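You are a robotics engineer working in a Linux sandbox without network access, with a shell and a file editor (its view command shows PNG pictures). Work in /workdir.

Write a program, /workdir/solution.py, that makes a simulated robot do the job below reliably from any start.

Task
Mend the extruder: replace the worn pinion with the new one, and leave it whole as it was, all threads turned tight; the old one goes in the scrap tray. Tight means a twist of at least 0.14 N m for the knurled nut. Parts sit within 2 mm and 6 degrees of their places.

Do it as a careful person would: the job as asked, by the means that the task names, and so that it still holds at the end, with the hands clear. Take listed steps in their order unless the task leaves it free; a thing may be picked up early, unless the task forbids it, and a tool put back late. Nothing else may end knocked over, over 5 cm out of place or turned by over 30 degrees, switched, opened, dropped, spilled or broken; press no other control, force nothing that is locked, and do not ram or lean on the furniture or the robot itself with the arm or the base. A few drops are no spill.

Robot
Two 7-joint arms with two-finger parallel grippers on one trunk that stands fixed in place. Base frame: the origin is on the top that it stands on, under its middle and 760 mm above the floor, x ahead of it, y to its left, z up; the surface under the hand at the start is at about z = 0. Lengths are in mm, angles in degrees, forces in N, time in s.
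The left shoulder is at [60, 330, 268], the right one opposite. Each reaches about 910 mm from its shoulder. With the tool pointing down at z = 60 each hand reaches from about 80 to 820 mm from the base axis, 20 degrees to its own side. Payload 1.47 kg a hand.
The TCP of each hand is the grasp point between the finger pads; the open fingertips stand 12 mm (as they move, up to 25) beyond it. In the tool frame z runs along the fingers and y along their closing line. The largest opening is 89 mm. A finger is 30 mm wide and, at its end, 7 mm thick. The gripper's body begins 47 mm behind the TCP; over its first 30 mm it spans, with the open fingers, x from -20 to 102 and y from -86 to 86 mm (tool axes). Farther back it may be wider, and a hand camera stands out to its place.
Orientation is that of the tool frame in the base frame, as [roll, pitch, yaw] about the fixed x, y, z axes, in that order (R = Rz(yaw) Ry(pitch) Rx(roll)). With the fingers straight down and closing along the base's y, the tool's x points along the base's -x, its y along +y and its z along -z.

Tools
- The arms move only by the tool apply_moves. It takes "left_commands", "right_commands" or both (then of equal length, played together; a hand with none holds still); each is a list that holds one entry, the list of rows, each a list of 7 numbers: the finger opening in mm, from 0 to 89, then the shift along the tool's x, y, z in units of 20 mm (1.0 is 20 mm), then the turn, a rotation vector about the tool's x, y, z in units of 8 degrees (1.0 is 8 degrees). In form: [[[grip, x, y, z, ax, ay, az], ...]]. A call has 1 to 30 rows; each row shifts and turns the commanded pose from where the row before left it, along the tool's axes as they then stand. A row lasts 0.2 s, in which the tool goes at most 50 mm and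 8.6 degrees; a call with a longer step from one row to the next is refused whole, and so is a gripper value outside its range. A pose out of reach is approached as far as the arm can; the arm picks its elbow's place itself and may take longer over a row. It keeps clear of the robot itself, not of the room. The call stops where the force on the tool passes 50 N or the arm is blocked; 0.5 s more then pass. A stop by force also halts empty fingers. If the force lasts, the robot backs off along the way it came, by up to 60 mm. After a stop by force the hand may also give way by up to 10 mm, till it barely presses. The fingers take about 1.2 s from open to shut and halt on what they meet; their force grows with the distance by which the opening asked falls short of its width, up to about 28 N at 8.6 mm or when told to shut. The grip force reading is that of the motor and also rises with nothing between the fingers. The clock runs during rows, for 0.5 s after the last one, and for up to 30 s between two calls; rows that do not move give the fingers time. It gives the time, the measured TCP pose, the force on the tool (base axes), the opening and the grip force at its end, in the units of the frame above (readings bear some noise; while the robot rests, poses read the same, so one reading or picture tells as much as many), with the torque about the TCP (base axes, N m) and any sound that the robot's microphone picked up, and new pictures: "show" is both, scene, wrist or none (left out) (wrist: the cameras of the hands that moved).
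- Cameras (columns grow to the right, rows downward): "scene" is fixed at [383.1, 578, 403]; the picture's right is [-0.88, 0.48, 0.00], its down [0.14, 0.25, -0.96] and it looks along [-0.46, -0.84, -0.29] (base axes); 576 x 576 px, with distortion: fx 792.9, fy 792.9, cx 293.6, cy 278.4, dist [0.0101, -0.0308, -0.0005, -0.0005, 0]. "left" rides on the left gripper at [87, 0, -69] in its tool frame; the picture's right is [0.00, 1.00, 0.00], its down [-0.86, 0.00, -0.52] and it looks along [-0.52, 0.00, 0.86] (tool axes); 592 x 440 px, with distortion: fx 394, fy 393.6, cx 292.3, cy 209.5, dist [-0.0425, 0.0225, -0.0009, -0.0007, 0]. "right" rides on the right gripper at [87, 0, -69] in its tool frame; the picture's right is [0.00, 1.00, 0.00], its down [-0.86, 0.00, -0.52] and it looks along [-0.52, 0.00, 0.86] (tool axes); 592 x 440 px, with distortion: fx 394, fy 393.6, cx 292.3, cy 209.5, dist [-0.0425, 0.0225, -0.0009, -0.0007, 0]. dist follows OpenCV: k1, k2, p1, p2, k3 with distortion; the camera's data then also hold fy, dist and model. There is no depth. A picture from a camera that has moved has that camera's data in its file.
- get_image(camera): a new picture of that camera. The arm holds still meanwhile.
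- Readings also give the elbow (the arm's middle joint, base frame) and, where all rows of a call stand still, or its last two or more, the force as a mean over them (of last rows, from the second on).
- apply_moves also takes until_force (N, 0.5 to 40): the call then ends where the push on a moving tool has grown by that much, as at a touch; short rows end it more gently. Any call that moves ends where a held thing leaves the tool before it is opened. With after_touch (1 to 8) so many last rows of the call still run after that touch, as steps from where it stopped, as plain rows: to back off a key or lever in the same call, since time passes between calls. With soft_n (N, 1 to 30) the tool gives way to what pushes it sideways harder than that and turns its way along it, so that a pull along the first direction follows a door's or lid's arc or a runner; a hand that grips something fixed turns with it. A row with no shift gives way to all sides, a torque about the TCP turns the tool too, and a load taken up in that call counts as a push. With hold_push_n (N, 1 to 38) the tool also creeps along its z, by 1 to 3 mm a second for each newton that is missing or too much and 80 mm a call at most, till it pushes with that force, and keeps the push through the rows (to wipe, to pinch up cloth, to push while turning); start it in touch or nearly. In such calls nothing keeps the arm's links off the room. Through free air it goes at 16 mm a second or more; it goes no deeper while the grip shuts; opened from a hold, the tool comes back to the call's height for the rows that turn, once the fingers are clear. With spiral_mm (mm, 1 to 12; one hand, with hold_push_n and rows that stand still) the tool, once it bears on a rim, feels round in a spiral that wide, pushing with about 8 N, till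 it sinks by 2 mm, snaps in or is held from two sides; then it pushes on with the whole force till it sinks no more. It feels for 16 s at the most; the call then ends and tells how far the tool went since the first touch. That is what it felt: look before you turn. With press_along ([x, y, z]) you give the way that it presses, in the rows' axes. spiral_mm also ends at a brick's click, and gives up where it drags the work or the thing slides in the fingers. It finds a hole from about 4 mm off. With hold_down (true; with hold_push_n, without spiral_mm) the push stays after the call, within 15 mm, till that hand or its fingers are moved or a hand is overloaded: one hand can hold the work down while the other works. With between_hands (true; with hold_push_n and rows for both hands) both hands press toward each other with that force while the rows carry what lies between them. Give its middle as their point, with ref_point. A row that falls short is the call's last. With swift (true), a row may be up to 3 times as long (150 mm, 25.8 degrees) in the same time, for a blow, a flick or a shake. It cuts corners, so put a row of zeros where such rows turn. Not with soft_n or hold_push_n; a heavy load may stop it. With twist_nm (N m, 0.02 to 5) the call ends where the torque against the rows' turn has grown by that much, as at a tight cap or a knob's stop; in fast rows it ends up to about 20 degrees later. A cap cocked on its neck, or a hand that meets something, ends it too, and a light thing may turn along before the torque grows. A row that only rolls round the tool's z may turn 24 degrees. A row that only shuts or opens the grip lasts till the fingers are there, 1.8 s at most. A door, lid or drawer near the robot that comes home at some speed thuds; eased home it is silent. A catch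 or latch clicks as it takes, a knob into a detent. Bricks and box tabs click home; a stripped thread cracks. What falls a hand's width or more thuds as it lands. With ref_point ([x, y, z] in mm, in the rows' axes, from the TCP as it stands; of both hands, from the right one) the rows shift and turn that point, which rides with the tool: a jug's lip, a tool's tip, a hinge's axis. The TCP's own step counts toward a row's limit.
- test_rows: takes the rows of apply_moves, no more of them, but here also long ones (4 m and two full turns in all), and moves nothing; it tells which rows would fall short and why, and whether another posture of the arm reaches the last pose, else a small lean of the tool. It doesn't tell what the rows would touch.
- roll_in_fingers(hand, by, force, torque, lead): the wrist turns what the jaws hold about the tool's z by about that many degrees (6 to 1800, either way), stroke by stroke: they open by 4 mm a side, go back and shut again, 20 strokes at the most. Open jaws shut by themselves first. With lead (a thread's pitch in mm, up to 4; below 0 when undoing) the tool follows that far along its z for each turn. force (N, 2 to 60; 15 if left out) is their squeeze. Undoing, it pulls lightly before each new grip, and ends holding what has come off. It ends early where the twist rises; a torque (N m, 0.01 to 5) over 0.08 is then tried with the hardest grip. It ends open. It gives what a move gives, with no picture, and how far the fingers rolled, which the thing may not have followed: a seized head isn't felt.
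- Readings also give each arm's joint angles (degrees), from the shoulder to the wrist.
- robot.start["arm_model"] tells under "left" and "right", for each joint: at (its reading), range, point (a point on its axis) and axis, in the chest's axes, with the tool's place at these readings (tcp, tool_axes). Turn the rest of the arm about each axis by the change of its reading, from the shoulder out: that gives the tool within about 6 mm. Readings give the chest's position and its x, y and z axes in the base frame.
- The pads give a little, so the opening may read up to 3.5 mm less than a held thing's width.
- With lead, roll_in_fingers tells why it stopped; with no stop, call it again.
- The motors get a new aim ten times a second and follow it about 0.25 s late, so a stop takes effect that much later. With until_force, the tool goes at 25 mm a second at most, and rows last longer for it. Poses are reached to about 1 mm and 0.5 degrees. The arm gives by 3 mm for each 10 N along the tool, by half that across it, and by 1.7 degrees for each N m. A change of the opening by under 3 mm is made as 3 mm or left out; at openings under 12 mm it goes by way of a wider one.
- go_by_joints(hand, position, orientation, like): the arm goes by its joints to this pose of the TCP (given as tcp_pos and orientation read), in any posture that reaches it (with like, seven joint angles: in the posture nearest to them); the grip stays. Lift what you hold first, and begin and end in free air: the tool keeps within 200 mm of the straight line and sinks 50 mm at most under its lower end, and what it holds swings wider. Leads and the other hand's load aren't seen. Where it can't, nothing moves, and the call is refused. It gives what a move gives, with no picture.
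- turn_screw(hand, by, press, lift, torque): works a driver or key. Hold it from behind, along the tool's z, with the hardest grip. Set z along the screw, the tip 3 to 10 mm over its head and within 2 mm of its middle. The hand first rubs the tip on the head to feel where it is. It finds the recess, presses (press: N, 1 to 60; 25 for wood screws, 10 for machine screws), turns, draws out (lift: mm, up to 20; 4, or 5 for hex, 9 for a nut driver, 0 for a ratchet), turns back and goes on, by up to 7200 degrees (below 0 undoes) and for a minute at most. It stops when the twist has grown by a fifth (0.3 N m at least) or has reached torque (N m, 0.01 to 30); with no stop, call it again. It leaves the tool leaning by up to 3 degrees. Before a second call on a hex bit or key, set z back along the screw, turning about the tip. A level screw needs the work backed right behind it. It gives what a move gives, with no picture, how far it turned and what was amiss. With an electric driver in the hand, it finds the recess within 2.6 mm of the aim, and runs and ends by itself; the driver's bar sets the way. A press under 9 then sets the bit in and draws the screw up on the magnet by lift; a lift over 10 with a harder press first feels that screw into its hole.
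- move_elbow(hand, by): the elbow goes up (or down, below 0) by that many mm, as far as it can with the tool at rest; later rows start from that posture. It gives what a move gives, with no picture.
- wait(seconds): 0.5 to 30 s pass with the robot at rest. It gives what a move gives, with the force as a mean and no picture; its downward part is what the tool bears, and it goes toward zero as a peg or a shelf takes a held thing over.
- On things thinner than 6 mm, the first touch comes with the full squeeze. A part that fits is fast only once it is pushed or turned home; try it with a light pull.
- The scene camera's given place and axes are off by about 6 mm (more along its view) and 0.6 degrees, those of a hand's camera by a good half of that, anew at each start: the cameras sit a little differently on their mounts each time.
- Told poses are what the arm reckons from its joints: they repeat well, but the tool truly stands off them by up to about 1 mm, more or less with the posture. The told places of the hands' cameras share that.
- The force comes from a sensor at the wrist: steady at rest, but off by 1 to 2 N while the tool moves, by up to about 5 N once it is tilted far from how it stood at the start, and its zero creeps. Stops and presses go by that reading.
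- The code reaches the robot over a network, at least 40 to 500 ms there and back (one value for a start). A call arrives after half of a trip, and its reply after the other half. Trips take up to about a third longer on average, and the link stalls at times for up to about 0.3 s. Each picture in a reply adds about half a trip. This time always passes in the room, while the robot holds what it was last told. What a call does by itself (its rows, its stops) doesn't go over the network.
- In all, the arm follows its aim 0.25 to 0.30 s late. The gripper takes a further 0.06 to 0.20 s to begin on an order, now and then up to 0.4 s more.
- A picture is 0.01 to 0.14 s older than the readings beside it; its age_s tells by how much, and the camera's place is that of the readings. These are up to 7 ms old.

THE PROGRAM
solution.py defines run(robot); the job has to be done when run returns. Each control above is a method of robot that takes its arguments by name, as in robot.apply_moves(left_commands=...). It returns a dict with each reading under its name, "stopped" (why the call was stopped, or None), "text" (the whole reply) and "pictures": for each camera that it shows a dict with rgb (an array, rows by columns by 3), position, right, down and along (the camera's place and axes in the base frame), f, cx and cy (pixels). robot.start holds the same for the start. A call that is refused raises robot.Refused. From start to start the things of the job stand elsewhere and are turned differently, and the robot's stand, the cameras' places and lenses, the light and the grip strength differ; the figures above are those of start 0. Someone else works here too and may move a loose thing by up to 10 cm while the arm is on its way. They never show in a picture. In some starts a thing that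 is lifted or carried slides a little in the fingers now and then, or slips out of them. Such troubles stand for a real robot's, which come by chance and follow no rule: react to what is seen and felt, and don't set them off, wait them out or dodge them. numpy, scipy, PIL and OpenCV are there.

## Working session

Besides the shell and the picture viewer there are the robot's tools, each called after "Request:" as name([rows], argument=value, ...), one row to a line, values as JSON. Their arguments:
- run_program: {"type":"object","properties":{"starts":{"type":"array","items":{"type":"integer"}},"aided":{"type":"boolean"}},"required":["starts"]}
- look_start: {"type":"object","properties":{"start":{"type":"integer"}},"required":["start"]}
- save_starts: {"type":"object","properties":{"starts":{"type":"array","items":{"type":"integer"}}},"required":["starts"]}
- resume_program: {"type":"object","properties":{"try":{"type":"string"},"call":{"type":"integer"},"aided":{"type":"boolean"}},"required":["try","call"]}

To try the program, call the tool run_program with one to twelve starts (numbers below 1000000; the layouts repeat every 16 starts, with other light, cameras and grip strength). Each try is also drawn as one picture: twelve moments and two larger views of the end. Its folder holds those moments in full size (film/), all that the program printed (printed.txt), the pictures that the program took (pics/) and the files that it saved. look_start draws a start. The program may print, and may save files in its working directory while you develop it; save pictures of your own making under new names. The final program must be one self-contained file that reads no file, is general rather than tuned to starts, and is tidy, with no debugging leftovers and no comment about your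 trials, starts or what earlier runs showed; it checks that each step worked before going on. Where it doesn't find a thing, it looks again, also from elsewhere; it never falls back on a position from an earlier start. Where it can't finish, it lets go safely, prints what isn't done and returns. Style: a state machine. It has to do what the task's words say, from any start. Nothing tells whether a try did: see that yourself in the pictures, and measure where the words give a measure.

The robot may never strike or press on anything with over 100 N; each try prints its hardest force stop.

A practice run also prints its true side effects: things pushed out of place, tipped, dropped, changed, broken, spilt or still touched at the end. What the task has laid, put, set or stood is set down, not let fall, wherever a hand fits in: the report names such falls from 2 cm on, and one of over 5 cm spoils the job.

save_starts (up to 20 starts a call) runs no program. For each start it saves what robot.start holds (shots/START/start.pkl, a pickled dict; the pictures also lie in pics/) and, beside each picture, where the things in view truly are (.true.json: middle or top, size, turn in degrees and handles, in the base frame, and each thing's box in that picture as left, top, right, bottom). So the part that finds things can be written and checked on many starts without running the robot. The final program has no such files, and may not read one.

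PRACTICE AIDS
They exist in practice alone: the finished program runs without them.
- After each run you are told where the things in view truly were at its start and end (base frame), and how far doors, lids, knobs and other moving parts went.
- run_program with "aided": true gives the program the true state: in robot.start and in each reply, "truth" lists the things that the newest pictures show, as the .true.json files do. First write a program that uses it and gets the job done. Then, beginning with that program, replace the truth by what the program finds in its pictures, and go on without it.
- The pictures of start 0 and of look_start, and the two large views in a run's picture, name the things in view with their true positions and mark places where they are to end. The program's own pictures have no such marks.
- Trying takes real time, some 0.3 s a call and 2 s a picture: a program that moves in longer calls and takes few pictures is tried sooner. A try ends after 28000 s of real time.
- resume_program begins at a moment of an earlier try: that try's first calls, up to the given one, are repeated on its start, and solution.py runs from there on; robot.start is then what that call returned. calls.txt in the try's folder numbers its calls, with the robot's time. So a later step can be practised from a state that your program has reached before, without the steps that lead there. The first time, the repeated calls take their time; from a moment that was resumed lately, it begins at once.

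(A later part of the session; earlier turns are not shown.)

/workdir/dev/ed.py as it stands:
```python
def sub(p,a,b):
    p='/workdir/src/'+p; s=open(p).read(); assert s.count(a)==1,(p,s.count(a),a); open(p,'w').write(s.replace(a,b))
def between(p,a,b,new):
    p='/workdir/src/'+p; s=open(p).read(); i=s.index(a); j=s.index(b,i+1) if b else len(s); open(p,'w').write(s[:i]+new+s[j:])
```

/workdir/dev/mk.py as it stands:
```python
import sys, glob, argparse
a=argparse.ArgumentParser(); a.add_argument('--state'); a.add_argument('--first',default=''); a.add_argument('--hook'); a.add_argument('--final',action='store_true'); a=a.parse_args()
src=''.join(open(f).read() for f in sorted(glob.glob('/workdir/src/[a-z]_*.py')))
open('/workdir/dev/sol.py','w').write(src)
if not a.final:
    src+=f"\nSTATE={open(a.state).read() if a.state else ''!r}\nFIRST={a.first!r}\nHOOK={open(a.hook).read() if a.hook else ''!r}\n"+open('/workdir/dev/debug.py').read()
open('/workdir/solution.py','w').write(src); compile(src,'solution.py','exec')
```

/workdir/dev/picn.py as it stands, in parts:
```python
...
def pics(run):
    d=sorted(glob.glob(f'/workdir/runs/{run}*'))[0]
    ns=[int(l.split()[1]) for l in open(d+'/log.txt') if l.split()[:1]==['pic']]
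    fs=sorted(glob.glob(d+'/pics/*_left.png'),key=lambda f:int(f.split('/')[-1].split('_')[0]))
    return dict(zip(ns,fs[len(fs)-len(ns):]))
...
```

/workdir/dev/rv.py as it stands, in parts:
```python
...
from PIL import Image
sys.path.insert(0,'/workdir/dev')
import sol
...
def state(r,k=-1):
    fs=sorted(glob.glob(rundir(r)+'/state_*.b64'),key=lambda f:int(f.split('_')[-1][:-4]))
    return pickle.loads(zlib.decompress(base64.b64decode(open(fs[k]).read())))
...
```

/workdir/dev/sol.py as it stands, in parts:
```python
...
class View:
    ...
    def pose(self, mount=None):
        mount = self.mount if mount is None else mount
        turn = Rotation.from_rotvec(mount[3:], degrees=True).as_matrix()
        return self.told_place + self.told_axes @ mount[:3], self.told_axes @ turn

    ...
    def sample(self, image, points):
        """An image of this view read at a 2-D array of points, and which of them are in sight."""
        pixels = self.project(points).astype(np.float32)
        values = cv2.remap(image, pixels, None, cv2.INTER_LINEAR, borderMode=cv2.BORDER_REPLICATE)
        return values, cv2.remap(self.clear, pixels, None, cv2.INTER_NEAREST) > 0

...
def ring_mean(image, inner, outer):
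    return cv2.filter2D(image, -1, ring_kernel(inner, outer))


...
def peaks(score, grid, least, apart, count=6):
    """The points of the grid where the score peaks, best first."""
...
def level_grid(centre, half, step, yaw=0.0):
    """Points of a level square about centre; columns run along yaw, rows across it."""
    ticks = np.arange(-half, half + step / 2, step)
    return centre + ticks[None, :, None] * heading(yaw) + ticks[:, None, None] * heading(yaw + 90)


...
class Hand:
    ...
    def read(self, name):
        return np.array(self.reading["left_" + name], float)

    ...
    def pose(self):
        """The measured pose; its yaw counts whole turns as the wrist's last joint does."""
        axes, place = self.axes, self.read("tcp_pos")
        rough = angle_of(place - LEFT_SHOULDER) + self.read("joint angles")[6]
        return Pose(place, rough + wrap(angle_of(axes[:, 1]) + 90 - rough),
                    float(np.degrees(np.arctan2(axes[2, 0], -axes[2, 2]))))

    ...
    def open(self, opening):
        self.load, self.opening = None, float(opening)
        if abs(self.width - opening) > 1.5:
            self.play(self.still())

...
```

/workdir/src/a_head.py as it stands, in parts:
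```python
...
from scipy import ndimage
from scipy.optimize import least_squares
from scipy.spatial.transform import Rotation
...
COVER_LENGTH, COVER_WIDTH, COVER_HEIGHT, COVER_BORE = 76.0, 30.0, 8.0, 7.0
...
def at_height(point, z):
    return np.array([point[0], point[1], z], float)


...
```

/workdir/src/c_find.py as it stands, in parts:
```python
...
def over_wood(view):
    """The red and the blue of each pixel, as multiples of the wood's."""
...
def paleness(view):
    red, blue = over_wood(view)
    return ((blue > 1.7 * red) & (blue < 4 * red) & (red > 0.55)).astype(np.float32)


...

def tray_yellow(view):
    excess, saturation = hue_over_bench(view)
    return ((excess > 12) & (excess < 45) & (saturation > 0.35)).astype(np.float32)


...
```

View /tmp/m.png

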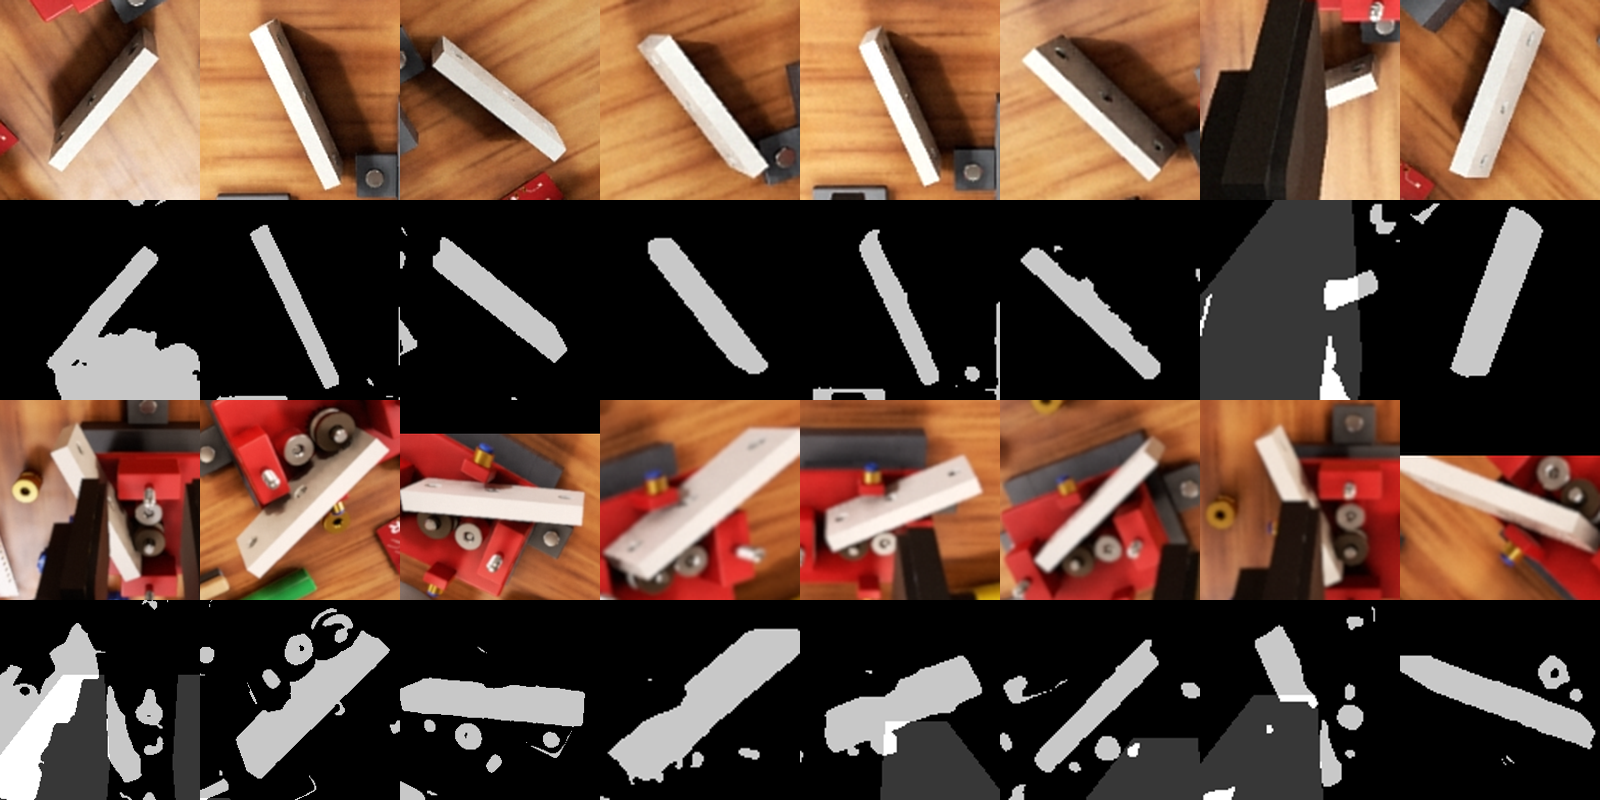

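```bash
cd /workdir; cat > /tmp/e.py <<'E'
import sys; sys.path.insert(0,'/workdir/dev')
from ed import *
sub('a_head.py','from scipy.optimize import least_squares','from scipy.optimize import differential_evolution, least_squares')
sub('c_find.py','''def tray_yellow(view):''','''def box_skin(size):
    """Points spread over the faces of a box, and for each the normal of its patch, as long as the patch is large."""
    points, patches = [], []
    for axis, side in product(range(3), (-0.5, 0.5)):
        ticks = [[side] if k == axis else (np.arange(count) + 0.5) / count - 0.5 for k, count in enumerate((12, 5, 2))]
        face = list(product(*ticks))
        points += face
        patches += [np.eye(3)[axis] * size.prod() / size[axis] / len(face)] * len(face)
    return np.array(points) * size, np.array(patches)


def find_tumbled_cover(views, near, within):
    """The middle and the axes of a cover that lies any way up near this point, or None.

    It is the box whose silhouettes hold the most that is pale and the least that is brightly coloured.
    """
    size = np.array([COVER_LENGTH, COVER_WIDTH, COVER_HEIGHT])
    pale = [paleness(view) for view in views]
    evidence = [cv2.GaussianBlur(np.where(mask, 1, -np.clip(2.5 * over_wood(view)[0] - 1, 0.15, 1)), (0, 0), 1.0)
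                .astype(np.float32) for view, mask in zip(views, pale)]

    def silhouettes(images, poses, skin):
        axes = Rotation.from_euler("ZYX", poses[:, 3:], degrees=True).as_matrix()
        points, total = poses[:, None, :3] + skin[0] @ axes.transpose(0, 2, 1), 0.0
        for view, image in zip(views, images):
            values, seen = view.sample(image, points)
            sight = np.einsum("kij,ki->kj", axes, view.pose()[0] - poses[:, :3])
            facing = np.abs(sight @ skin[1].T) / np.linalg.norm(sight, axis=1, keepdims=True)
            total += (np.where(points[..., 2] > -1, values, -1) * seen * facing).sum(1) / 2
        return total

    def pale_share(pose, skin):
        return silhouettes(pale, pose[None], skin)[0] / (silhouettes([view.clear * 1.0 for view in views], pose[None], skin)[0] + 200)

    heights, votes = np.arange(6, 100, 6), []
    for z in heights:
        grid = level_grid(at_height(near, z), within + 20, 2)
        plans = [view.sample(mask, grid) for view, mask in zip(views, pale)]
        share = sum(plan * seen for plan, seen in plans) / (sum(seen * 1.0 for _, seen in plans) + 0.3)
        votes.append(ring_mean(share ** 3, 0, 14))
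    grid[..., 2] = heights[np.argmax(votes, axis=0)]
    skin = box_skin(size)
    for guess in peaks(np.max(votes, axis=0), grid, 0.04, 20, count=4):
        bounds = [*zip(guess - 28, guess + 28), (-100, 100), (-70, 70), (-50, 140)]
        best = differential_evolution(lambda poses: -silhouettes(evidence, poses.T, skin), bounds, popsize=40, maxiter=70,
                                      recombination=0.9, seed=0, polish=False, vectorized=True, updating="deferred")
        inner, outer = pale_share(best.x, skin), pale_share(best.x, box_skin(size + 14))
        print(guess, best.x, best.fun / len(views), inner, outer, best.nit)
        if inner > 0.5 and outer < 0.75 * inner:
            return best.x[:3], Rotation.from_euler("ZYX", best.x[3:], degrees=True).as_matrix()
    return None


def tray_yellow(view):''')
E
python3 /tmp/e.py; python3 dev/mk.py; python3 -c "import scipy; print(scipy.__version__)"; cat > /tmp/t.py <<'E'
import sys,time; sys.path.insert(0,'/workdir/dev')
from rv import *; import sol; from sol import *; from picn import pics
for r,c,near,n0 in (('025_start143',(172,18,15),(148,-12,0),245),('025_start147',(156,-43,65),(134,-108,0),348)):
    P=pics(r); m=state(r)['mount']
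    ns=[n for n in sorted(P) if n>n0][:8]; V=[view(P[n],22,m) for n in ns]
    print(r,c)
    for vs,w in ((V[:3],110),(V[3:8],250),(V,110)):
        t=time.time(); f=find_tumbled_cover(vs,np.array(near,float),w); print('  ->',f and f[0],round(time.time()-t,1))
E
python3 /tmp/t.py
```

```text
1.16.1
025_start143 (172, 18, 15)
[  18. -142.   96.] [  -6.9 -159.   102.    59.2   47.1   37.5] -789.5756249490578 0.9221974931932345 0.8725414982740483 28
[102.  46.   6.] [103.   34.1  19.7 -96.5 -28.1   4. ] -604.9161498807438 0.5910179595157095 0.1661522200851945 41
  -> [103.   34.1  19.7] 0.9
[ -80. -248.    6.] [ -63.9 -251.5   25.   -87.6  -21.6  -30.1] -1118.9032058744276 0.9665798542968959 0.9184738965995192 17
[-86. 258.   6.] [-72.1 247.   17.7  72.2 -10.3  29.3] -1039.2682449108402 0.897354296512278 0.7468201374456949 28
[ -40. -246.   78.] [ -47.3 -254.2   54.8  -82.6  -23.8  124.6] -1080.8835073200992 0.9648266599491311 0.9481445120335683 20
[-50. 240.  66.] [-73.7 253.   38.6 -78.7  40.9 -22.2] -1031.230428488086 0.9501909610932499 0.8891538248264346 27
  -> None 1.7
[102.  46.   6.] [105.1  37.   24.8 -87.8 -39.5  -0.5] -531.5386479273066 0.6077832967583715 0.19789969145283137 40
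  -> [105.1  37.   24.8] 1.2
025_start147 (156, -43, 65)
[264.  22.  78.] [286.9   9.8  50.1 -22.2  25.3  16.6] -606.729533668726 0.7549963691884565 0.5186259925519465 36
  -> [286.9   9.8  50.1] 0.5
[ -80. -244.   12.] [ -66.1 -251.9   25.9  -85.4  -24.8  -19.8] -1132.0921913141513 0.9681506721917095 0.9233633770646466 22
[ -40. -246.   72.] [ -52.3 -244.9   45.7  -79.5  -27.2  122.9] -1114.0766247011804 0.9655773821038675 0.9228357944483739 20
[ -98. -280.    6.] [ -70.  -253.7   22.6  -90.8  -23.   -18.6] -1131.9443312060216 0.9690636262602635 0.9369149247126588 24
[ -58. -282.   42.] [ -64.7 -258.6   28.2  -87.2  -24.1  -31. ] -1123.4419425752812 0.9680139543298651 0.9295384824244965 22
  -> None 1.4
[38. 22. 12.] [ 31.7  19.3  20.4 -78.2  27.1  -7.7] -613.7624851863953 0.6946252839198717 0.31760223272851057 22
  -> [31.7 19.3 20.4] 1.0
```

```bash
cd /workdir; python3 - <<'E'
import glob,re,collections
for f in sorted(glob.glob('runs/02[1-5]*/log.txt')):
    L=open(f).read().split('\n'); out=[]
    for i,l in enumerate(L):
        m=re.match(r'\s+lower <(\w+)[^>]*> P\(\[([^\]]*)\]',l)
        if m and 'lying' not in l:
            z=float(m.group(2).split()[2]); t=re.search(r'\[[-\d.]+, [-\d.]+, ([-\d.]+)\]',L[i-2])
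            out.append(f"{m.group(1)[0]}{float(t.group(1))-z:+.1f}")
    ch=[]
    for i,l in enumerate(L):
        m=re.match(r'\s+check_hold <(\w+).*-> ([\d.]+)',l)
        if m and float(m.group(2))>0.9: ch.append(m.group(1)[:3]+m.group(2)[:3])
    print(f[5:17],' '.join(out),'|',' '.join(ch),'SLIP' if any('Slipped' in l for l in L) else '')
E
```

```text
021_start114  |  
021_start115 n+0.3 n+0.3 c-0.2 w-0.1 n+0.1 | nut1.8 nut2.7 cov0.9 
021_start116 n+1.0 n+0.3 c+0.1 w-0.1 | cov0.9 
021_start126 n+1.0 n+0.0 c+2.3 w-0.3 | nut0.9 
022_start116  |  
023_start130 n-0.5 n+0.0 c+0.0 w-0.1 n-1.3 | nut1.1 cov0.9 
023_start132 n+0.1 n-1.5 c+0.0 w+0.0 n-1.7 | nut1.0 nut2.2 
023_start133 n-0.2 n+0.9 c+0.0 w-0.1 | nut1.5 
023_start140 n-0.1 n-2.2 c+0.0 w-0.3 |  
024_start128 n-0.1 n+0.6 c+0.0 w-0.1 |  
024_start129 n+1.5 n+0.0 c+0.5 w+0.0 | nut1.9 nut1.6 
024_start134 n-0.3 n-1.2 c-0.2 w-1.3 | nut2.9 
024_start135 n+0.2 n+1.0 n-0.6 c+0.1 w-0.7 c+0.1 | nut1.8 new1.2 cov2.0 
024_start136 n+0.0 n-0.4 c-0.2 w+0.2 c+0.1 | nut1.7 new1.8 SLIP
024_start148 n-0.4 n+0.8 c+0.2 w+0.3 |  
025_start128 n+0.9 n+0.5 c+0.4 w+0.0 | nut1.0 
025_start137 n+0.9 n-2.6 c+0.3 w-0.5 | cov1.5 
025_start138 n+1.0 n+0.8 c+0.0 w+0.0 | new0.9 cov0.9 nut1.1 
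025_start139 n-0.1 n+0.5 c+0.2 w-0.3 | nut1.9 
025_start141 n+0.3 n+1.2 n+0.6 c+0.1 w-0.3 | cov0.9 cov1.9 
025_start143 n-0.8 n-2.4 c-0.3 w-1.2 | nut0.9 cov1.0 new1.1 SLIP
025_start147 n-0.4 n+0.6 n+0.9 |  SLIP
025_start148 n+0.0 n+1.2 c-0.2 w+0.1 | nut1.4 cov1.0 
```

```bash
cd /workdir && wc -l src/*.py && cat src/a_head.py src/b_view.py
```

```text
   66 src/a_head.py
  185 src/b_view.py
  287 src/c_find.py
  195 src/d_hand.py
  146 src/e_room.py
  345 src/f_work.py
  435 src/g_job.py
 1659 total
"""Mend the extruder: swap its worn pinion for the new one and close it up again.

The left hand does the work, guided by its own camera and by touch; the right arm stands aside.
Lengths are in mm, angles in degrees, forces in N and twists in N m, all in the base frame.
"""
from contextlib import suppress
from dataclasses import dataclass
from enum import Enum
from itertools import combinations, groupby, product

import cv2
import numpy as np
from scipy import ndimage
from scipy.optimize import differential_evolution, least_squares
from scipy.spatial.transform import Rotation

# The extruder and its parts.
STUD_SPACING = 60.0
SHAFT_OFFSET, IDLER_OFFSET = 3.0, -13.0
NUT_SEAT, COVER_SEAT, PINION_SEAT = 76.0, 68.0, 50.0
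STUD_TOP, SHAFT_TOP, NUT_REST = 84.0, 72.2, 81.0
NUT_DIAMETER, NUT_HEIGHT, NUT_BORE = 22.0, 14.0, 7.4
PINION_DIAMETER, PINION_HEIGHT, PINION_BORE = 16.0, 17.0, 5.2
COVER_LENGTH, COVER_WIDTH, COVER_HEIGHT, COVER_BORE = 76.0, 30.0, 8.0, 7.0
TRAY_LENGTH, TRAY_WIDTH, TRAY_RIM, TRAY_FLOOR = 102.0, 82.0, 22.0, 4.0
THREAD_PITCH = 0.8
TWIST_FELT, TWIST_NEEDED, TWIST_AIM = 0.08, 0.14, 0.21

# The hand, in its tool frame.
FINGER_REACH, FINGER_HALF_WIDTH = 25.0, 15.0
NARROW_OPENING = 22.0
CAMERA_PLACE = np.array([87.0, 0.0, -69.0])
LEFT_SHOULDER, RIGHT_SHOULDER = np.array([60.0, 330.0, 268.0]), np.array([60.0, -330.0, 268.0])
WORK_AREA = np.array([[-45.0, -320.0], [400.0, 290.0]])
LOW_AIR = 135.0
ALL_YAWS = range(0, 360, 15)
UP = np.array([0.0, 0.0, 1.0])


def heading(angle):
    """The level unit vector at this angle from the base's x axis."""
    return np.array([np.cos(np.radians(angle)), np.sin(np.radians(angle)), 0.0])


def angle_of(vector):
    return float(np.degrees(np.arctan2(vector[1], vector[0])))


def wrap(angle, period=360.0):
    return (angle + period / 2) % period - period / 2


def gap(a, b):
    """The level distance between two points."""
    return float(np.hypot(a[0] - b[0], a[1] - b[1]))


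def at_height(point, z):
    return np.array([point[0], point[1], z], float)


def beyond_rectangle(offsets, yaw, length, width):
    """How far these offsets from a level rectangle's middle lie outside it (below 0: inside)."""
    return np.maximum(np.abs(offsets @ heading(yaw)) - length / 2, np.abs(offsets @ heading(yaw + 90)) - width / 2)


# ---------------------------------------------------------------------------------------------
# Pictures
# ---------------------------------------------------------------------------------------------

class View:
    """A picture of the hand camera. `mount` is the shared correction of the camera's told pose."""

    def __init__(self, picture, opening, mount):
        self.rgb = np.asarray(picture["rgb"], np.float32)
        self.told_place = np.array(picture["position"], float)
        self.told_axes = np.array([picture["right"], picture["down"], picture["along"]], float).T
        self.matrix = np.array([[picture["f"], 0, picture["cx"]],
                                [0, picture.get("fy", picture["f"]), picture["cy"]], [0, 0, 1.0]])
        self.distortion = np.array(picture.get("dist", [0.0] * 5), float)
        self.mount = mount
        self.clear = self._beside_fingers(opening)

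    def _beside_fingers(self, opening):
        """The mask of the pixels that the fingers leave free."""
        tool_to_camera = np.array([[0, 1, 0], [-0.856, 0, -0.517], [-0.517, 0, 0.856]])
        tip = np.interp(opening, [40, 70, 89], [FINGER_REACH, 21, 12])
        mask = np.ones(self.rgb.shape[:2], np.uint8)
        for side in (-1, 1):
            corners = [(x, side * (opening / 2 + out), z) for x in (-17, 17)
                       for out, z in ((-1, tip), (10, tip), (-1, -45), (32, -45))]
            pixels = self._pixels((np.array(corners) - CAMERA_PLACE) @ tool_to_camera.T)
            cv2.fillConvexPoly(mask, cv2.convexHull(pixels.astype(np.int32)), 0)
        return mask

    def _pixels(self, local):
        depth = np.maximum(local[..., 2], 1.0)
        x, y = np.clip(local[..., 0] / depth, -1.2, 1.2), np.clip(local[..., 1] / depth, -1.2, 1.2)
        k1, k2, p1, p2, k3 = self.distortion
        r2 = x * x + y * y
        radial = 1 + r2 * (k1 + r2 * (k2 + r2 * k3))
        u = x * radial + 2 * p1 * x * y + p2 * (r2 + 2 * x * x)
        v = y * radial + 2 * p2 * x * y + p1 * (r2 + 2 * y * y)
        return np.stack([u, v], -1) * np.diag(self.matrix)[:2] + self.matrix[:2, 2]

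    def pose(self, mount=None):
        mount = self.mount if mount is None else mount
        turn = Rotation.from_rotvec(mount[3:], degrees=True).as_matrix()
        return self.told_place + self.told_axes @ mount[:3], self.told_axes @ turn

    def project(self, points, mount=None):
        place, axes = self.pose(mount)
        return self._pixels((np.asarray(points, float) - place) @ axes)

    def ray(self, pixel):
        flat = cv2.undistortPoints(np.array([[pixel]], float), self.matrix, self.distortion)[0, 0]
        way = self.pose()[1] @ np.append(flat, 1.0)
        return way / np.linalg.norm(way)

    def locate(self, pixel, z):
        """The point at height z that this pixel shows."""
        place, way = self.pose()[0], self.ray(pixel)
        return place + way * (z - place[2]) / min(way[2], -1e-3)

    def sample(self, image, points):
        """An image of this view read at a 2-D array of points, and which of them are in sight."""
        pixels = self.project(points).astype(np.float32)
        values = cv2.remap(image, pixels, None, cv2.INTER_LINEAR, borderMode=cv2.BORDER_REPLICATE)
        return values, cv2.remap(self.clear, pixels, None, cv2.INTER_NEAREST) > 0

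    def smooth(self, sigma=0.8):
        return cv2.GaussianBlur(self.rgb, (0, 0), sigma)


def bench_grid(z, step=1.0):
    """Points over the whole work area at height z; columns run along x, rows along y."""
    xs, ys = (np.arange(low, high, step) for low, high in zip(*WORK_AREA))
    return np.dstack([*np.meshgrid(xs, ys), np.full((len(ys), len(xs)), float(z))])


def ring_kernel(inner, outer, sector=None):
    """An averaging kernel over a ring, or over one of its eight sectors."""
    ticks = np.arange(-int(outer), int(outer) + 1)
    x, y = np.meshgrid(ticks, ticks)
    inside = (np.hypot(x, y) >= inner) & (np.hypot(x, y) <= outer)
    if sector is not None:
        inside &= np.abs(wrap(np.degrees(np.arctan2(y, x)) - 45 * sector)) <= 30
    return (inside / inside.sum()).astype(np.float32)


def ring_mean(image, inner, outer):
    return cv2.filter2D(image, -1, ring_kernel(inner, outer))


def sector_means(image, inner, outer):
    return np.array([cv2.filter2D(image, -1, ring_kernel(inner, outer, sector)) for sector in range(8)])


def peaks(score, grid, least, apart, count=6):
    """The points of the grid where the score peaks, best first."""
    score, found = cv2.GaussianBlur(score.astype(np.float32), (0, 0), 1.0), []
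    while len(found) < count and score.max() > least:
        row, column = np.unravel_index(score.argmax(), score.shape)
        found.append(grid[row, column].copy())
        cv2.circle(score, (int(column), int(row)), apart, least - 1.0, -1)
    return found


def level_grid(centre, half, step, yaw=0.0):
    """Points of a level square about centre; columns run along yaw, rows across it."""
    ticks = np.arange(-half, half + step / 2, step)
    return centre + ticks[None, :, None] * heading(yaw) + ticks[:, None, None] * heading(yaw + 90)


def triangulate(sightings):
    """The point nearest to the rays of these (view, pixel) pairs."""
    normal, moment = np.zeros((3, 3)), np.zeros(3)
    for view, pixel in sightings:
        across = np.eye(3) - np.outer(view.ray(pixel), view.ray(pixel))
        normal += across
        moment += across @ view.pose()[0]
    return np.linalg.lstsq(normal, moment, rcond=None)[0]


def hue_and_saturation(rgb):
    red, green, blue = np.moveaxis(rgb, -1, 0)
    hue = np.degrees(np.arctan2(np.sqrt(3) * (green - blue), 2 * red - green - blue))
    return hue.astype(np.float32), (np.ptp(rgb, axis=-1) / (rgb.max(-1) + 8)).astype(np.float32)


def blueness(rgb):
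    return (rgb[..., 2] - rgb[..., 0]) / (rgb[..., 2] + rgb[..., 0] + 20)


def hue_over_bench(view):
    """How much yellower than the wood around it each pixel is, and its saturation."""
    hue, saturation = hue_and_saturation(view.smooth(1.0))
    woody = (hue > 8) & (hue < 42) & (saturation > 0.2) & (view.clear > 0)
    local = np.full_like(hue, np.median(hue[woody]) if woody.any() else 25.0)
    for band in (12, 6):
        weight = (woody & (np.abs(hue - local) < band)).astype(np.float32)
        local += cv2.blur((hue - local) * weight, (71, 71)) / (cv2.blur(weight, (71, 71)) + 0.02)
    return hue - local, saturation


def circle(radius, count=48, centre=(0.0, 0.0)):
    """An outline: rows of a point and its normal, (x, y, nx, ny)."""
    turn = np.linspace(0, 2 * np.pi, count, endpoint=False)
    normals = np.c_[np.cos(turn), np.sin(turn)]
    return np.c_[centre + radius * normals, normals]


def rectangle(length, width, step=2.0):
    along, across = (np.arange(-size / 2 + 2, size / 2 - 1.9, step) for size in (length, width))
    return np.array([(x, side * width / 2, 0, side) for side in (-1, 1) for x in along]
                    + [(side * length / 2, y, side, 0) for side in (-1, 1) for y in across])


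def fit_outline(view, image, outline, centre, yaw=0.0, reaches=(2.0, 1.2, 0.8), wall=0.0):
    """Pull a level outline onto the edges of an image; walls that face the camera count by their foot.

    Returns its centre, its yaw and the share of the outline that lies on an edge.
    """
    centre, share = np.array(centre, float), 0.0
    grain = max(0.3, np.linalg.norm(centre - view.pose()[0]) / view.matrix[0, 0])
    for reach in reaches:
        axes = np.array([heading(yaw), heading(yaw + 90)])
        points, normals = outline[:, :2] @ axes, outline[:, 2:] @ axes
        points[((view.pose()[0] - centre - points) * normals).sum(1) > 0, 2] -= wall
        offsets = grain / 4 * np.arange(-int(4 * reach / grain) - 8, int(4 * reach / grain) + 9)
        profiles, seen = view.sample(image, centre + points[:, None] + offsets[:, None] * normals[:, None])
        slopes = ndimage.gaussian_filter1d(np.atleast_3d(profiles), 3, axis=1, order=1, mode="nearest")
        strength = np.linalg.norm(slopes, axis=2)[:, 5:-5]
        best = strength.argmax(1)
        usable = seen[:, len(offsets) // 2] & (best > 0) & (best < strength.shape[1] - 1)
        if usable.sum() < 8:
            return centre, yaw, 0.0
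        found = offsets[5:-5][best][usable]
        lever = np.radians(np.cross(points, normals)[:, 2])
        design = np.c_[normals[:, :2], lever, np.ones(len(lever))][usable]
        weights = np.ones(len(found))
        for _ in range(6):
            step = np.linalg.solve((design.T * weights) @ design + 1e-2 * np.eye(4), (design.T * weights) @ found)
            misfit = found - design @ step
            weights = 1 / (1 + (misfit / (0.25 * reach)) ** 2)
        centre[:2] += step[:2]
        yaw += step[2]
        share = float((np.abs(misfit) < 0.8 * grain).sum() / len(outline))
    return centre, yaw, share
```

```bash
cd /workdir && cat src/c_find.py
```

```text
# ---------------------------------------------------------------------------------------------
# Finding things
# ---------------------------------------------------------------------------------------------

def ring_colour(view, centre, radius):
    """The median colour on a level circle."""
    colours, _ = view.sample(view.rgb, centre + np.pad(circle(radius)[None, :, :2], ((0, 0), (0, 0), (0, 1))))
    return np.median(colours[0], axis=0)


def log_colours(view):
    return np.log(view.smooth(0.6) + 15)


def find_nuts(view, top):
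    """The bores of all blue nuts in a view, taking their top faces to lie at this height."""
    rgb, grid = view.smooth(0.6), bench_grid(top)
    plan, seen = view.sample(blueness(rgb), grid)
    plan = np.clip(plan, -0.1, 0.3) * seen
    collar = np.sort(sector_means(plan, 5, 8.5), axis=0)[2]
    bores = []
    for guess in peaks(np.minimum(collar, collar - ring_mean(plan, 0, 2.5)), grid, 0.1, 12):
        _, green, blue_part = ring_colour(view, guess, 6.5)
        bore, _, share = fit_outline(view, rgb[..., 2] - rgb[..., 0], circle(NUT_BORE / 2), guess)
        if share > 0.55 and green < 0.85 * blue_part:
            bores.append(bore)
    return bores


def find_nut_pair(view):
    """The two nuts on the extruder, ordered along the base's y, or None."""
    for pair in combinations(find_nuts(view, NUT_SEAT + NUT_HEIGHT), 2):
        if abs(gap(*pair) - STUD_SPACING) < 5:
            return sorted(pair, key=lambda bore: bore[1])
    return None


def calibrate(views, mount):
    """Correct the camera's mount from views of both nuts; returns their tops, or None."""
    pairs = [(view, pair) for view in views if (pair := find_nut_pair(view))]
    if len(pairs) < 4:
        return None
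    pixels = [view.project(pair) for view, pair in pairs]

    def misfits(unknowns):
        nuts = unknowns[6:].reshape(2, 3)
        seen = [(view.project(nuts, unknowns[:6]) - pixel).ravel() for (view, _), pixel in zip(pairs, pixels)]
        priors = [unknowns[:6] / (3, 3, 6, 0.4, 0.4, 0.4), nuts[:, 2] - NUT_SEAT - NUT_HEIGHT]
        return np.concatenate(seen + priors)

    guess = np.r_[mount, np.median([pair for _, pair in pairs], axis=0).ravel()]
    result = least_squares(misfits, guess, loss="soft_l1")
    if np.median(np.abs(result.fun[:-8])) > 1.0:
        return None
    mount[:] = result.x[:6]
    return result.x[6:].reshape(2, 3)


def brassiness(view):
    excess, saturation = hue_over_bench(view)
    return np.clip(excess / 12, 0, 1) * ((saturation > 0.25) & (excess < 40))


def over_wood(view):
    """The red and the blue of each pixel, as multiples of the wood's."""
    rgb = view.smooth(1.0) + 10
    hue, saturation = hue_and_saturation(rgb)
    woody = (hue > 8) & (hue < 40) & (saturation > 0.3) & (view.clear > 0)
    wood = np.median(rgb[woody] if woody.any() else rgb.reshape(-1, 3), axis=0)
    return rgb[..., 0] / wood[0], rgb[..., 2] / wood[2]


def dullness(view):
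    """How clearly each pixel is both darker and greyer than the wood, or else nearly black."""
    red, blue = over_wood(view)
    grey = np.clip((blue / red - 1.05) / 0.3, 0, 1) * np.clip((1.0 - red) / 0.2, 0, 1)
    return np.maximum(grey, np.clip((0.45 - red) / 0.15, 0, 1))


def paleness(view):
    red, blue = over_wood(view)
    return ((blue > 1.7 * red) & (blue < 4 * red) & (red > 0.55)).astype(np.float32)


def bluish(view):
    return np.clip(blueness(view.smooth()) / 0.3, 0, 1)


def find_spots(views, feature, heights, radius, least):
    """Places at one of these heights where the views agree on a lone spot of a feature, best first."""
    images, scores = [feature(view).astype(np.float32) for view in views], []
    for z in heights:
        grid = bench_grid(z)
        total, count = np.zeros(grid.shape[:2], np.float32), np.zeros(grid.shape[:2], np.float32)
        for view, image in zip(views, images):
            plan, seen = view.sample(image, grid)
            seen = cv2.erode(seen.astype(np.uint8), np.ones((15, 15)))
            around = sector_means(plan, radius + 5, radius + 10).max(0)
            total += seen * np.maximum(ring_mean(plan, 0, radius - 1) - around, 0)
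            count += seen
        scores.append(total / (count + 0.7))
    grid[..., 2] = np.take(heights, np.argmax(scores, axis=0))
    return peaks(np.max(scores, axis=0), grid, least, 20)


def find_upright_pinion(view, near, top, within=14.0):
    """The middle of the top face of an upright brass pinion near this place, or None."""
    colours, grid = log_colours(view), level_grid(at_height(near, top), within + 7, 0.5)
    light, seen = view.sample(colours[..., :2].mean(2), grid)
    score = (sector_means(light, 8, 12).min(0) - ring_mean(light, 0, 4)) * seen
    for guess in peaks(score, grid, 0.25, 12, count=2):
        face = ring_colour(view, guess, 5.2)
        hue, saturation = hue_and_saturation(face)
        if not (27 < hue < 65 and saturation > 0.3 or face[:2].min() > 230):
            continue
        bore, _, bore_share = fit_outline(view, colours, circle(PINION_BORE / 2), guess, reaches=(1.2, 0.8))
        rim, _, rim_share = fit_outline(view, colours, circle(PINION_DIAMETER / 2), bore, reaches=(1.0, 0.7))
        if bore_share + rim_share > 1.1:
            return rim if rim_share > 0.5 else bore
    return None


def way_to_teeth(views, middle):
    """The way that a lying pinion's toothed end points: teeth show as fine stripes along its axis."""
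    ticks = np.arange(-12, 12.1, 0.25)
    spot = ticks[None, :] + 1j * ticks[:, None]
    grain, square = np.zeros(spot.shape, complex), 0j
    for view in views:
        light, _ = view.sample(np.log(view.rgb[..., 1] + 15), level_grid(middle + 6 * UP, 12, 0.25))
        fine = cv2.GaussianBlur(light, (0, 0), 1.0) - cv2.GaussianBlur(light, (0, 0), 3.0)
        slope = np.gradient(fine, axis=1) + 1j * np.gradient(fine, axis=0)
        grain += slope ** 2 / (np.abs(slope) + 1e-3)
        square += (slope ** 4 / (np.abs(slope) ** 3 + 1e-9))[np.abs(spot) < 7].sum()

    def stripes(way):
        turn = np.exp(-1j * np.radians(way))
        band = ((spot * turn).real > 4) & ((spot * turn).real < 8) & (np.abs((spot * turn).imag) < 5)
        return -(grain[band] * turn ** 2).real.mean()

    return float(wrap(max(np.degrees(np.angle(square)) / 4 + 90 * np.arange(4), key=stripes)))


def way_of_bore(views, middle):
    """The way that a lying nut's bore points: across the long side of its blue shape."""
    grid = level_grid(middle, 17, 0.5)
    blue = np.mean([view.sample(bluish(view), grid)[0] for view in views], axis=0) > 0.5
    spots = (grid[..., 0] + 1j * grid[..., 1])[blue]
    return float(np.degrees(np.angle(np.sum((spots - spots.sum() / max(len(spots), 1)) ** 2))) / 2 + 90)


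def find_hole(view, near):
    """A hole in the cover within a few mm of this point of its top face, or None."""
    colours, grid = log_colours(view), level_grid(near, 12, 0.5)
    light, seen = view.sample(colours.mean(2), grid)
    score = (sector_means(light, 8, 11).min(0) - ring_mean(light, 0, 5)) * seen
    for guess in peaks(score * (np.linalg.norm(grid - near, axis=2) < 7.5), grid, 0.08, 12, count=1):
        hole, _, share = fit_outline(view, colours, circle(COVER_BORE / 2), guess, reaches=(1.0, 0.7))
        return hole if share > 0.5 else guess
    return None


def fit_cover(view, guess, yaw):
    """The middle of the cover's top face and the way to its shaft hole, from a close guess, or None.

    Down on the bench its stud holes are empty and have to show as well.
    """
    middle, yaw, share = fit_outline(view, log_colours(view)[..., 2], rectangle(COVER_LENGTH, COVER_WIDTH),
                                     guess, yaw, reaches=(3.5, 1.5, 0.8), wall=COVER_HEIGHT)
    hole = find_hole(view, middle) if share > 0.3 else None
    if hole is None:
        return None
    if guess[2] < 3 * COVER_HEIGHT:
        ends = [find_hole(view, middle + side * STUD_SPACING / 2 * heading(yaw)) for side in (-1, 1)]
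        face = ring_colour(view, hole, 5.5)[2]
        if any(end is None or ring_colour(view, end, 5.5)[2] < 0.65 * face for end in ends):
            return None
        middle = np.mean(ends, axis=0)
    if (hole - middle) @ heading(yaw) < -SHAFT_OFFSET / 2:
        yaw += 180
    by_hole = hole - SHAFT_OFFSET * heading(yaw)
    return (by_hole, float(wrap(yaw))) if gap(by_hole, middle) < SHAFT_OFFSET else None


def find_cover(view, top):
    """Like fit_cover, for a cover anywhere in the view whose top face lies at this height."""
    grid = bench_grid(top, 2.0)
    plan, seen = view.sample(paleness(view), grid)
    offsets, yaws, scores = level_grid(np.zeros(3), 50, 2.0), np.arange(0, 180, 4), []
    for yaw in yaws:
        beyond = beyond_rectangle(offsets, yaw, COVER_LENGTH, COVER_WIDTH)
        inside, margin = beyond < 0, (beyond > 0) & (beyond < 8)
        scores.append(cv2.filter2D(plan * seen, -1, inside / inside.sum() - margin / margin.sum()))
    for guess in peaks(np.max(scores, axis=0), grid, 0.4, 10, count=3):
        column, row = np.round((guess - grid[0, 0])[:2] / 2).astype(int)
        found = fit_cover(view, guess, yaws[np.argmax([score[row, column] for score in scores])])
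        if found:
            return found
    return None


def box_skin(size):
    """Points spread over the faces of a box, and for each the normal of its patch, as long as the patch is large."""
    points, patches = [], []
    for axis, side in product(range(3), (-0.5, 0.5)):
        ticks = [[side] if k == axis else (np.arange(count) + 0.5) / count - 0.5 for k, count in enumerate((12, 5, 2))]
        face = list(product(*ticks))
        points += face
        patches += [np.eye(3)[axis] * size.prod() / size[axis] / len(face)] * len(face)
    return np.array(points) * size, np.array(patches)


def find_tumbled_cover(views, near, within):
    """The middle and the axes of a cover that lies any way up near this point, or None.

    It is the box whose silhouettes hold the most that is pale and the least that is brightly coloured.
    """
    size = np.array([COVER_LENGTH, COVER_WIDTH, COVER_HEIGHT])
    pale = [paleness(view) for view in views]
    evidence = [cv2.GaussianBlur(np.where(mask, 1, -np.clip(2.5 * over_wood(view)[0] - 1, 0.15, 1)), (0, 0), 1.0)
                .astype(np.float32) for view, mask in zip(views, pale)]

    def silhouettes(images, poses, skin):
        axes = Rotation.from_euler("ZYX", poses[:, 3:], degrees=True).as_matrix()
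        points, total = poses[:, None, :3] + skin[0] @ axes.transpose(0, 2, 1), 0.0
        for view, image in zip(views, images):
            values, seen = view.sample(image, points)
            sight = np.einsum("kij,ki->kj", axes, view.pose()[0] - poses[:, :3])
            facing = np.abs(sight @ skin[1].T) / np.linalg.norm(sight, axis=1, keepdims=True)
            total += (np.where(points[..., 2] > -1, values, -1) * seen * facing).sum(1) / 2
        return total

    def pale_share(pose, skin):
        return silhouettes(pale, pose[None], skin)[0] / (silhouettes([view.clear * 1.0 for view in views], pose[None], skin)[0] + 200)

    heights, votes = np.arange(6, 100, 6), []
    for z in heights:
        grid = level_grid(at_height(near, z), within + 20, 2)
        plans = [view.sample(mask, grid) for view, mask in zip(views, pale)]
        share = sum(plan * seen for plan, seen in plans) / (sum(seen * 1.0 for _, seen in plans) + 0.3)
        votes.append(ring_mean(share ** 3, 0, 14))
    grid[..., 2] = heights[np.argmax(votes, axis=0)]
    skin = box_skin(size)
    for guess in peaks(np.max(votes, axis=0), grid, 0.04, 20, count=4):
        bounds = [*zip(guess - 28, guess + 28), (-100, 100), (-70, 70), (-50, 140)]
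        best = differential_evolution(lambda poses: -silhouettes(evidence, poses.T, skin), bounds, popsize=40, maxiter=70,
                                      recombination=0.9, seed=0, polish=False, vectorized=True, updating="deferred")
        inner, outer = pale_share(best.x, skin), pale_share(best.x, box_skin(size + 14))
        print(guess, best.x, best.fun / len(views), inner, outer, best.nit)
        if inner > 0.5 and outer < 0.75 * inner:
            return best.x[:3], Rotation.from_euler("ZYX", best.x[3:], degrees=True).as_matrix()
    return None


def tray_yellow(view):
    excess, saturation = hue_over_bench(view)
    return ((excess > 12) & (excess < 45) & (saturation > 0.35)).astype(np.float32)


def find_tray(views):
    """The middle and yaw of the yellow tray if the views together show all of it, else None."""
    grid = bench_grid(TRAY_RIM - 1)
    samples = [view.sample(tray_yellow(view), grid) for view in views]
    share = sum(plan * seen for plan, seen in samples) / np.maximum(sum(seen * 1.0 for _, seen in samples), 1)
    yellow = cv2.morphologyEx((share > 0.55).astype(np.uint8), cv2.MORPH_CLOSE, np.ones((5, 5)))
    yellow = cv2.morphologyEx(ndimage.binary_fill_holes(yellow).astype(np.uint8), cv2.MORPH_OPEN, np.ones((9, 9)))
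    for contour in cv2.findContours(yellow, cv2.RETR_EXTERNAL, cv2.CHAIN_APPROX_NONE)[0]:
        (column, row), sides, turn = cv2.minAreaRect(contour)
        filled = cv2.contourArea(cv2.convexHull(contour)) / (sides[0] * sides[1] + 1)
        if abs(max(sides) - TRAY_LENGTH) < 10 and abs(min(sides) - TRAY_WIDTH) < 10 and filled > 0.8:
            return at_height(grid[0, 0] + (column, row, 0), 0.0), turn + 90 * (sides[1] > sides[0])
    return None


def bare_share(views, points):
    """For each of a 2-D array of points, the share of the views that show bare wood behind it."""
    votes, count = np.zeros(points.shape[:2]), np.zeros(points.shape[:2])
    for view in views:
        excess, saturation = hue_over_bench(view)
        bare = (excess > -9) & (excess < 5.5) & (saturation > 0.3)
        glare = (saturation < 0.35) & (view.rgb[..., 0] > 200)
        masks, seen = view.sample(np.dstack([bare, glare]).astype(np.float32), points)
        weight = seen * (1 - 0.8 * masks[..., 1])
        votes += weight * masks[..., 0]
        count += weight
    return votes / np.maximum(count, 0.5)
```

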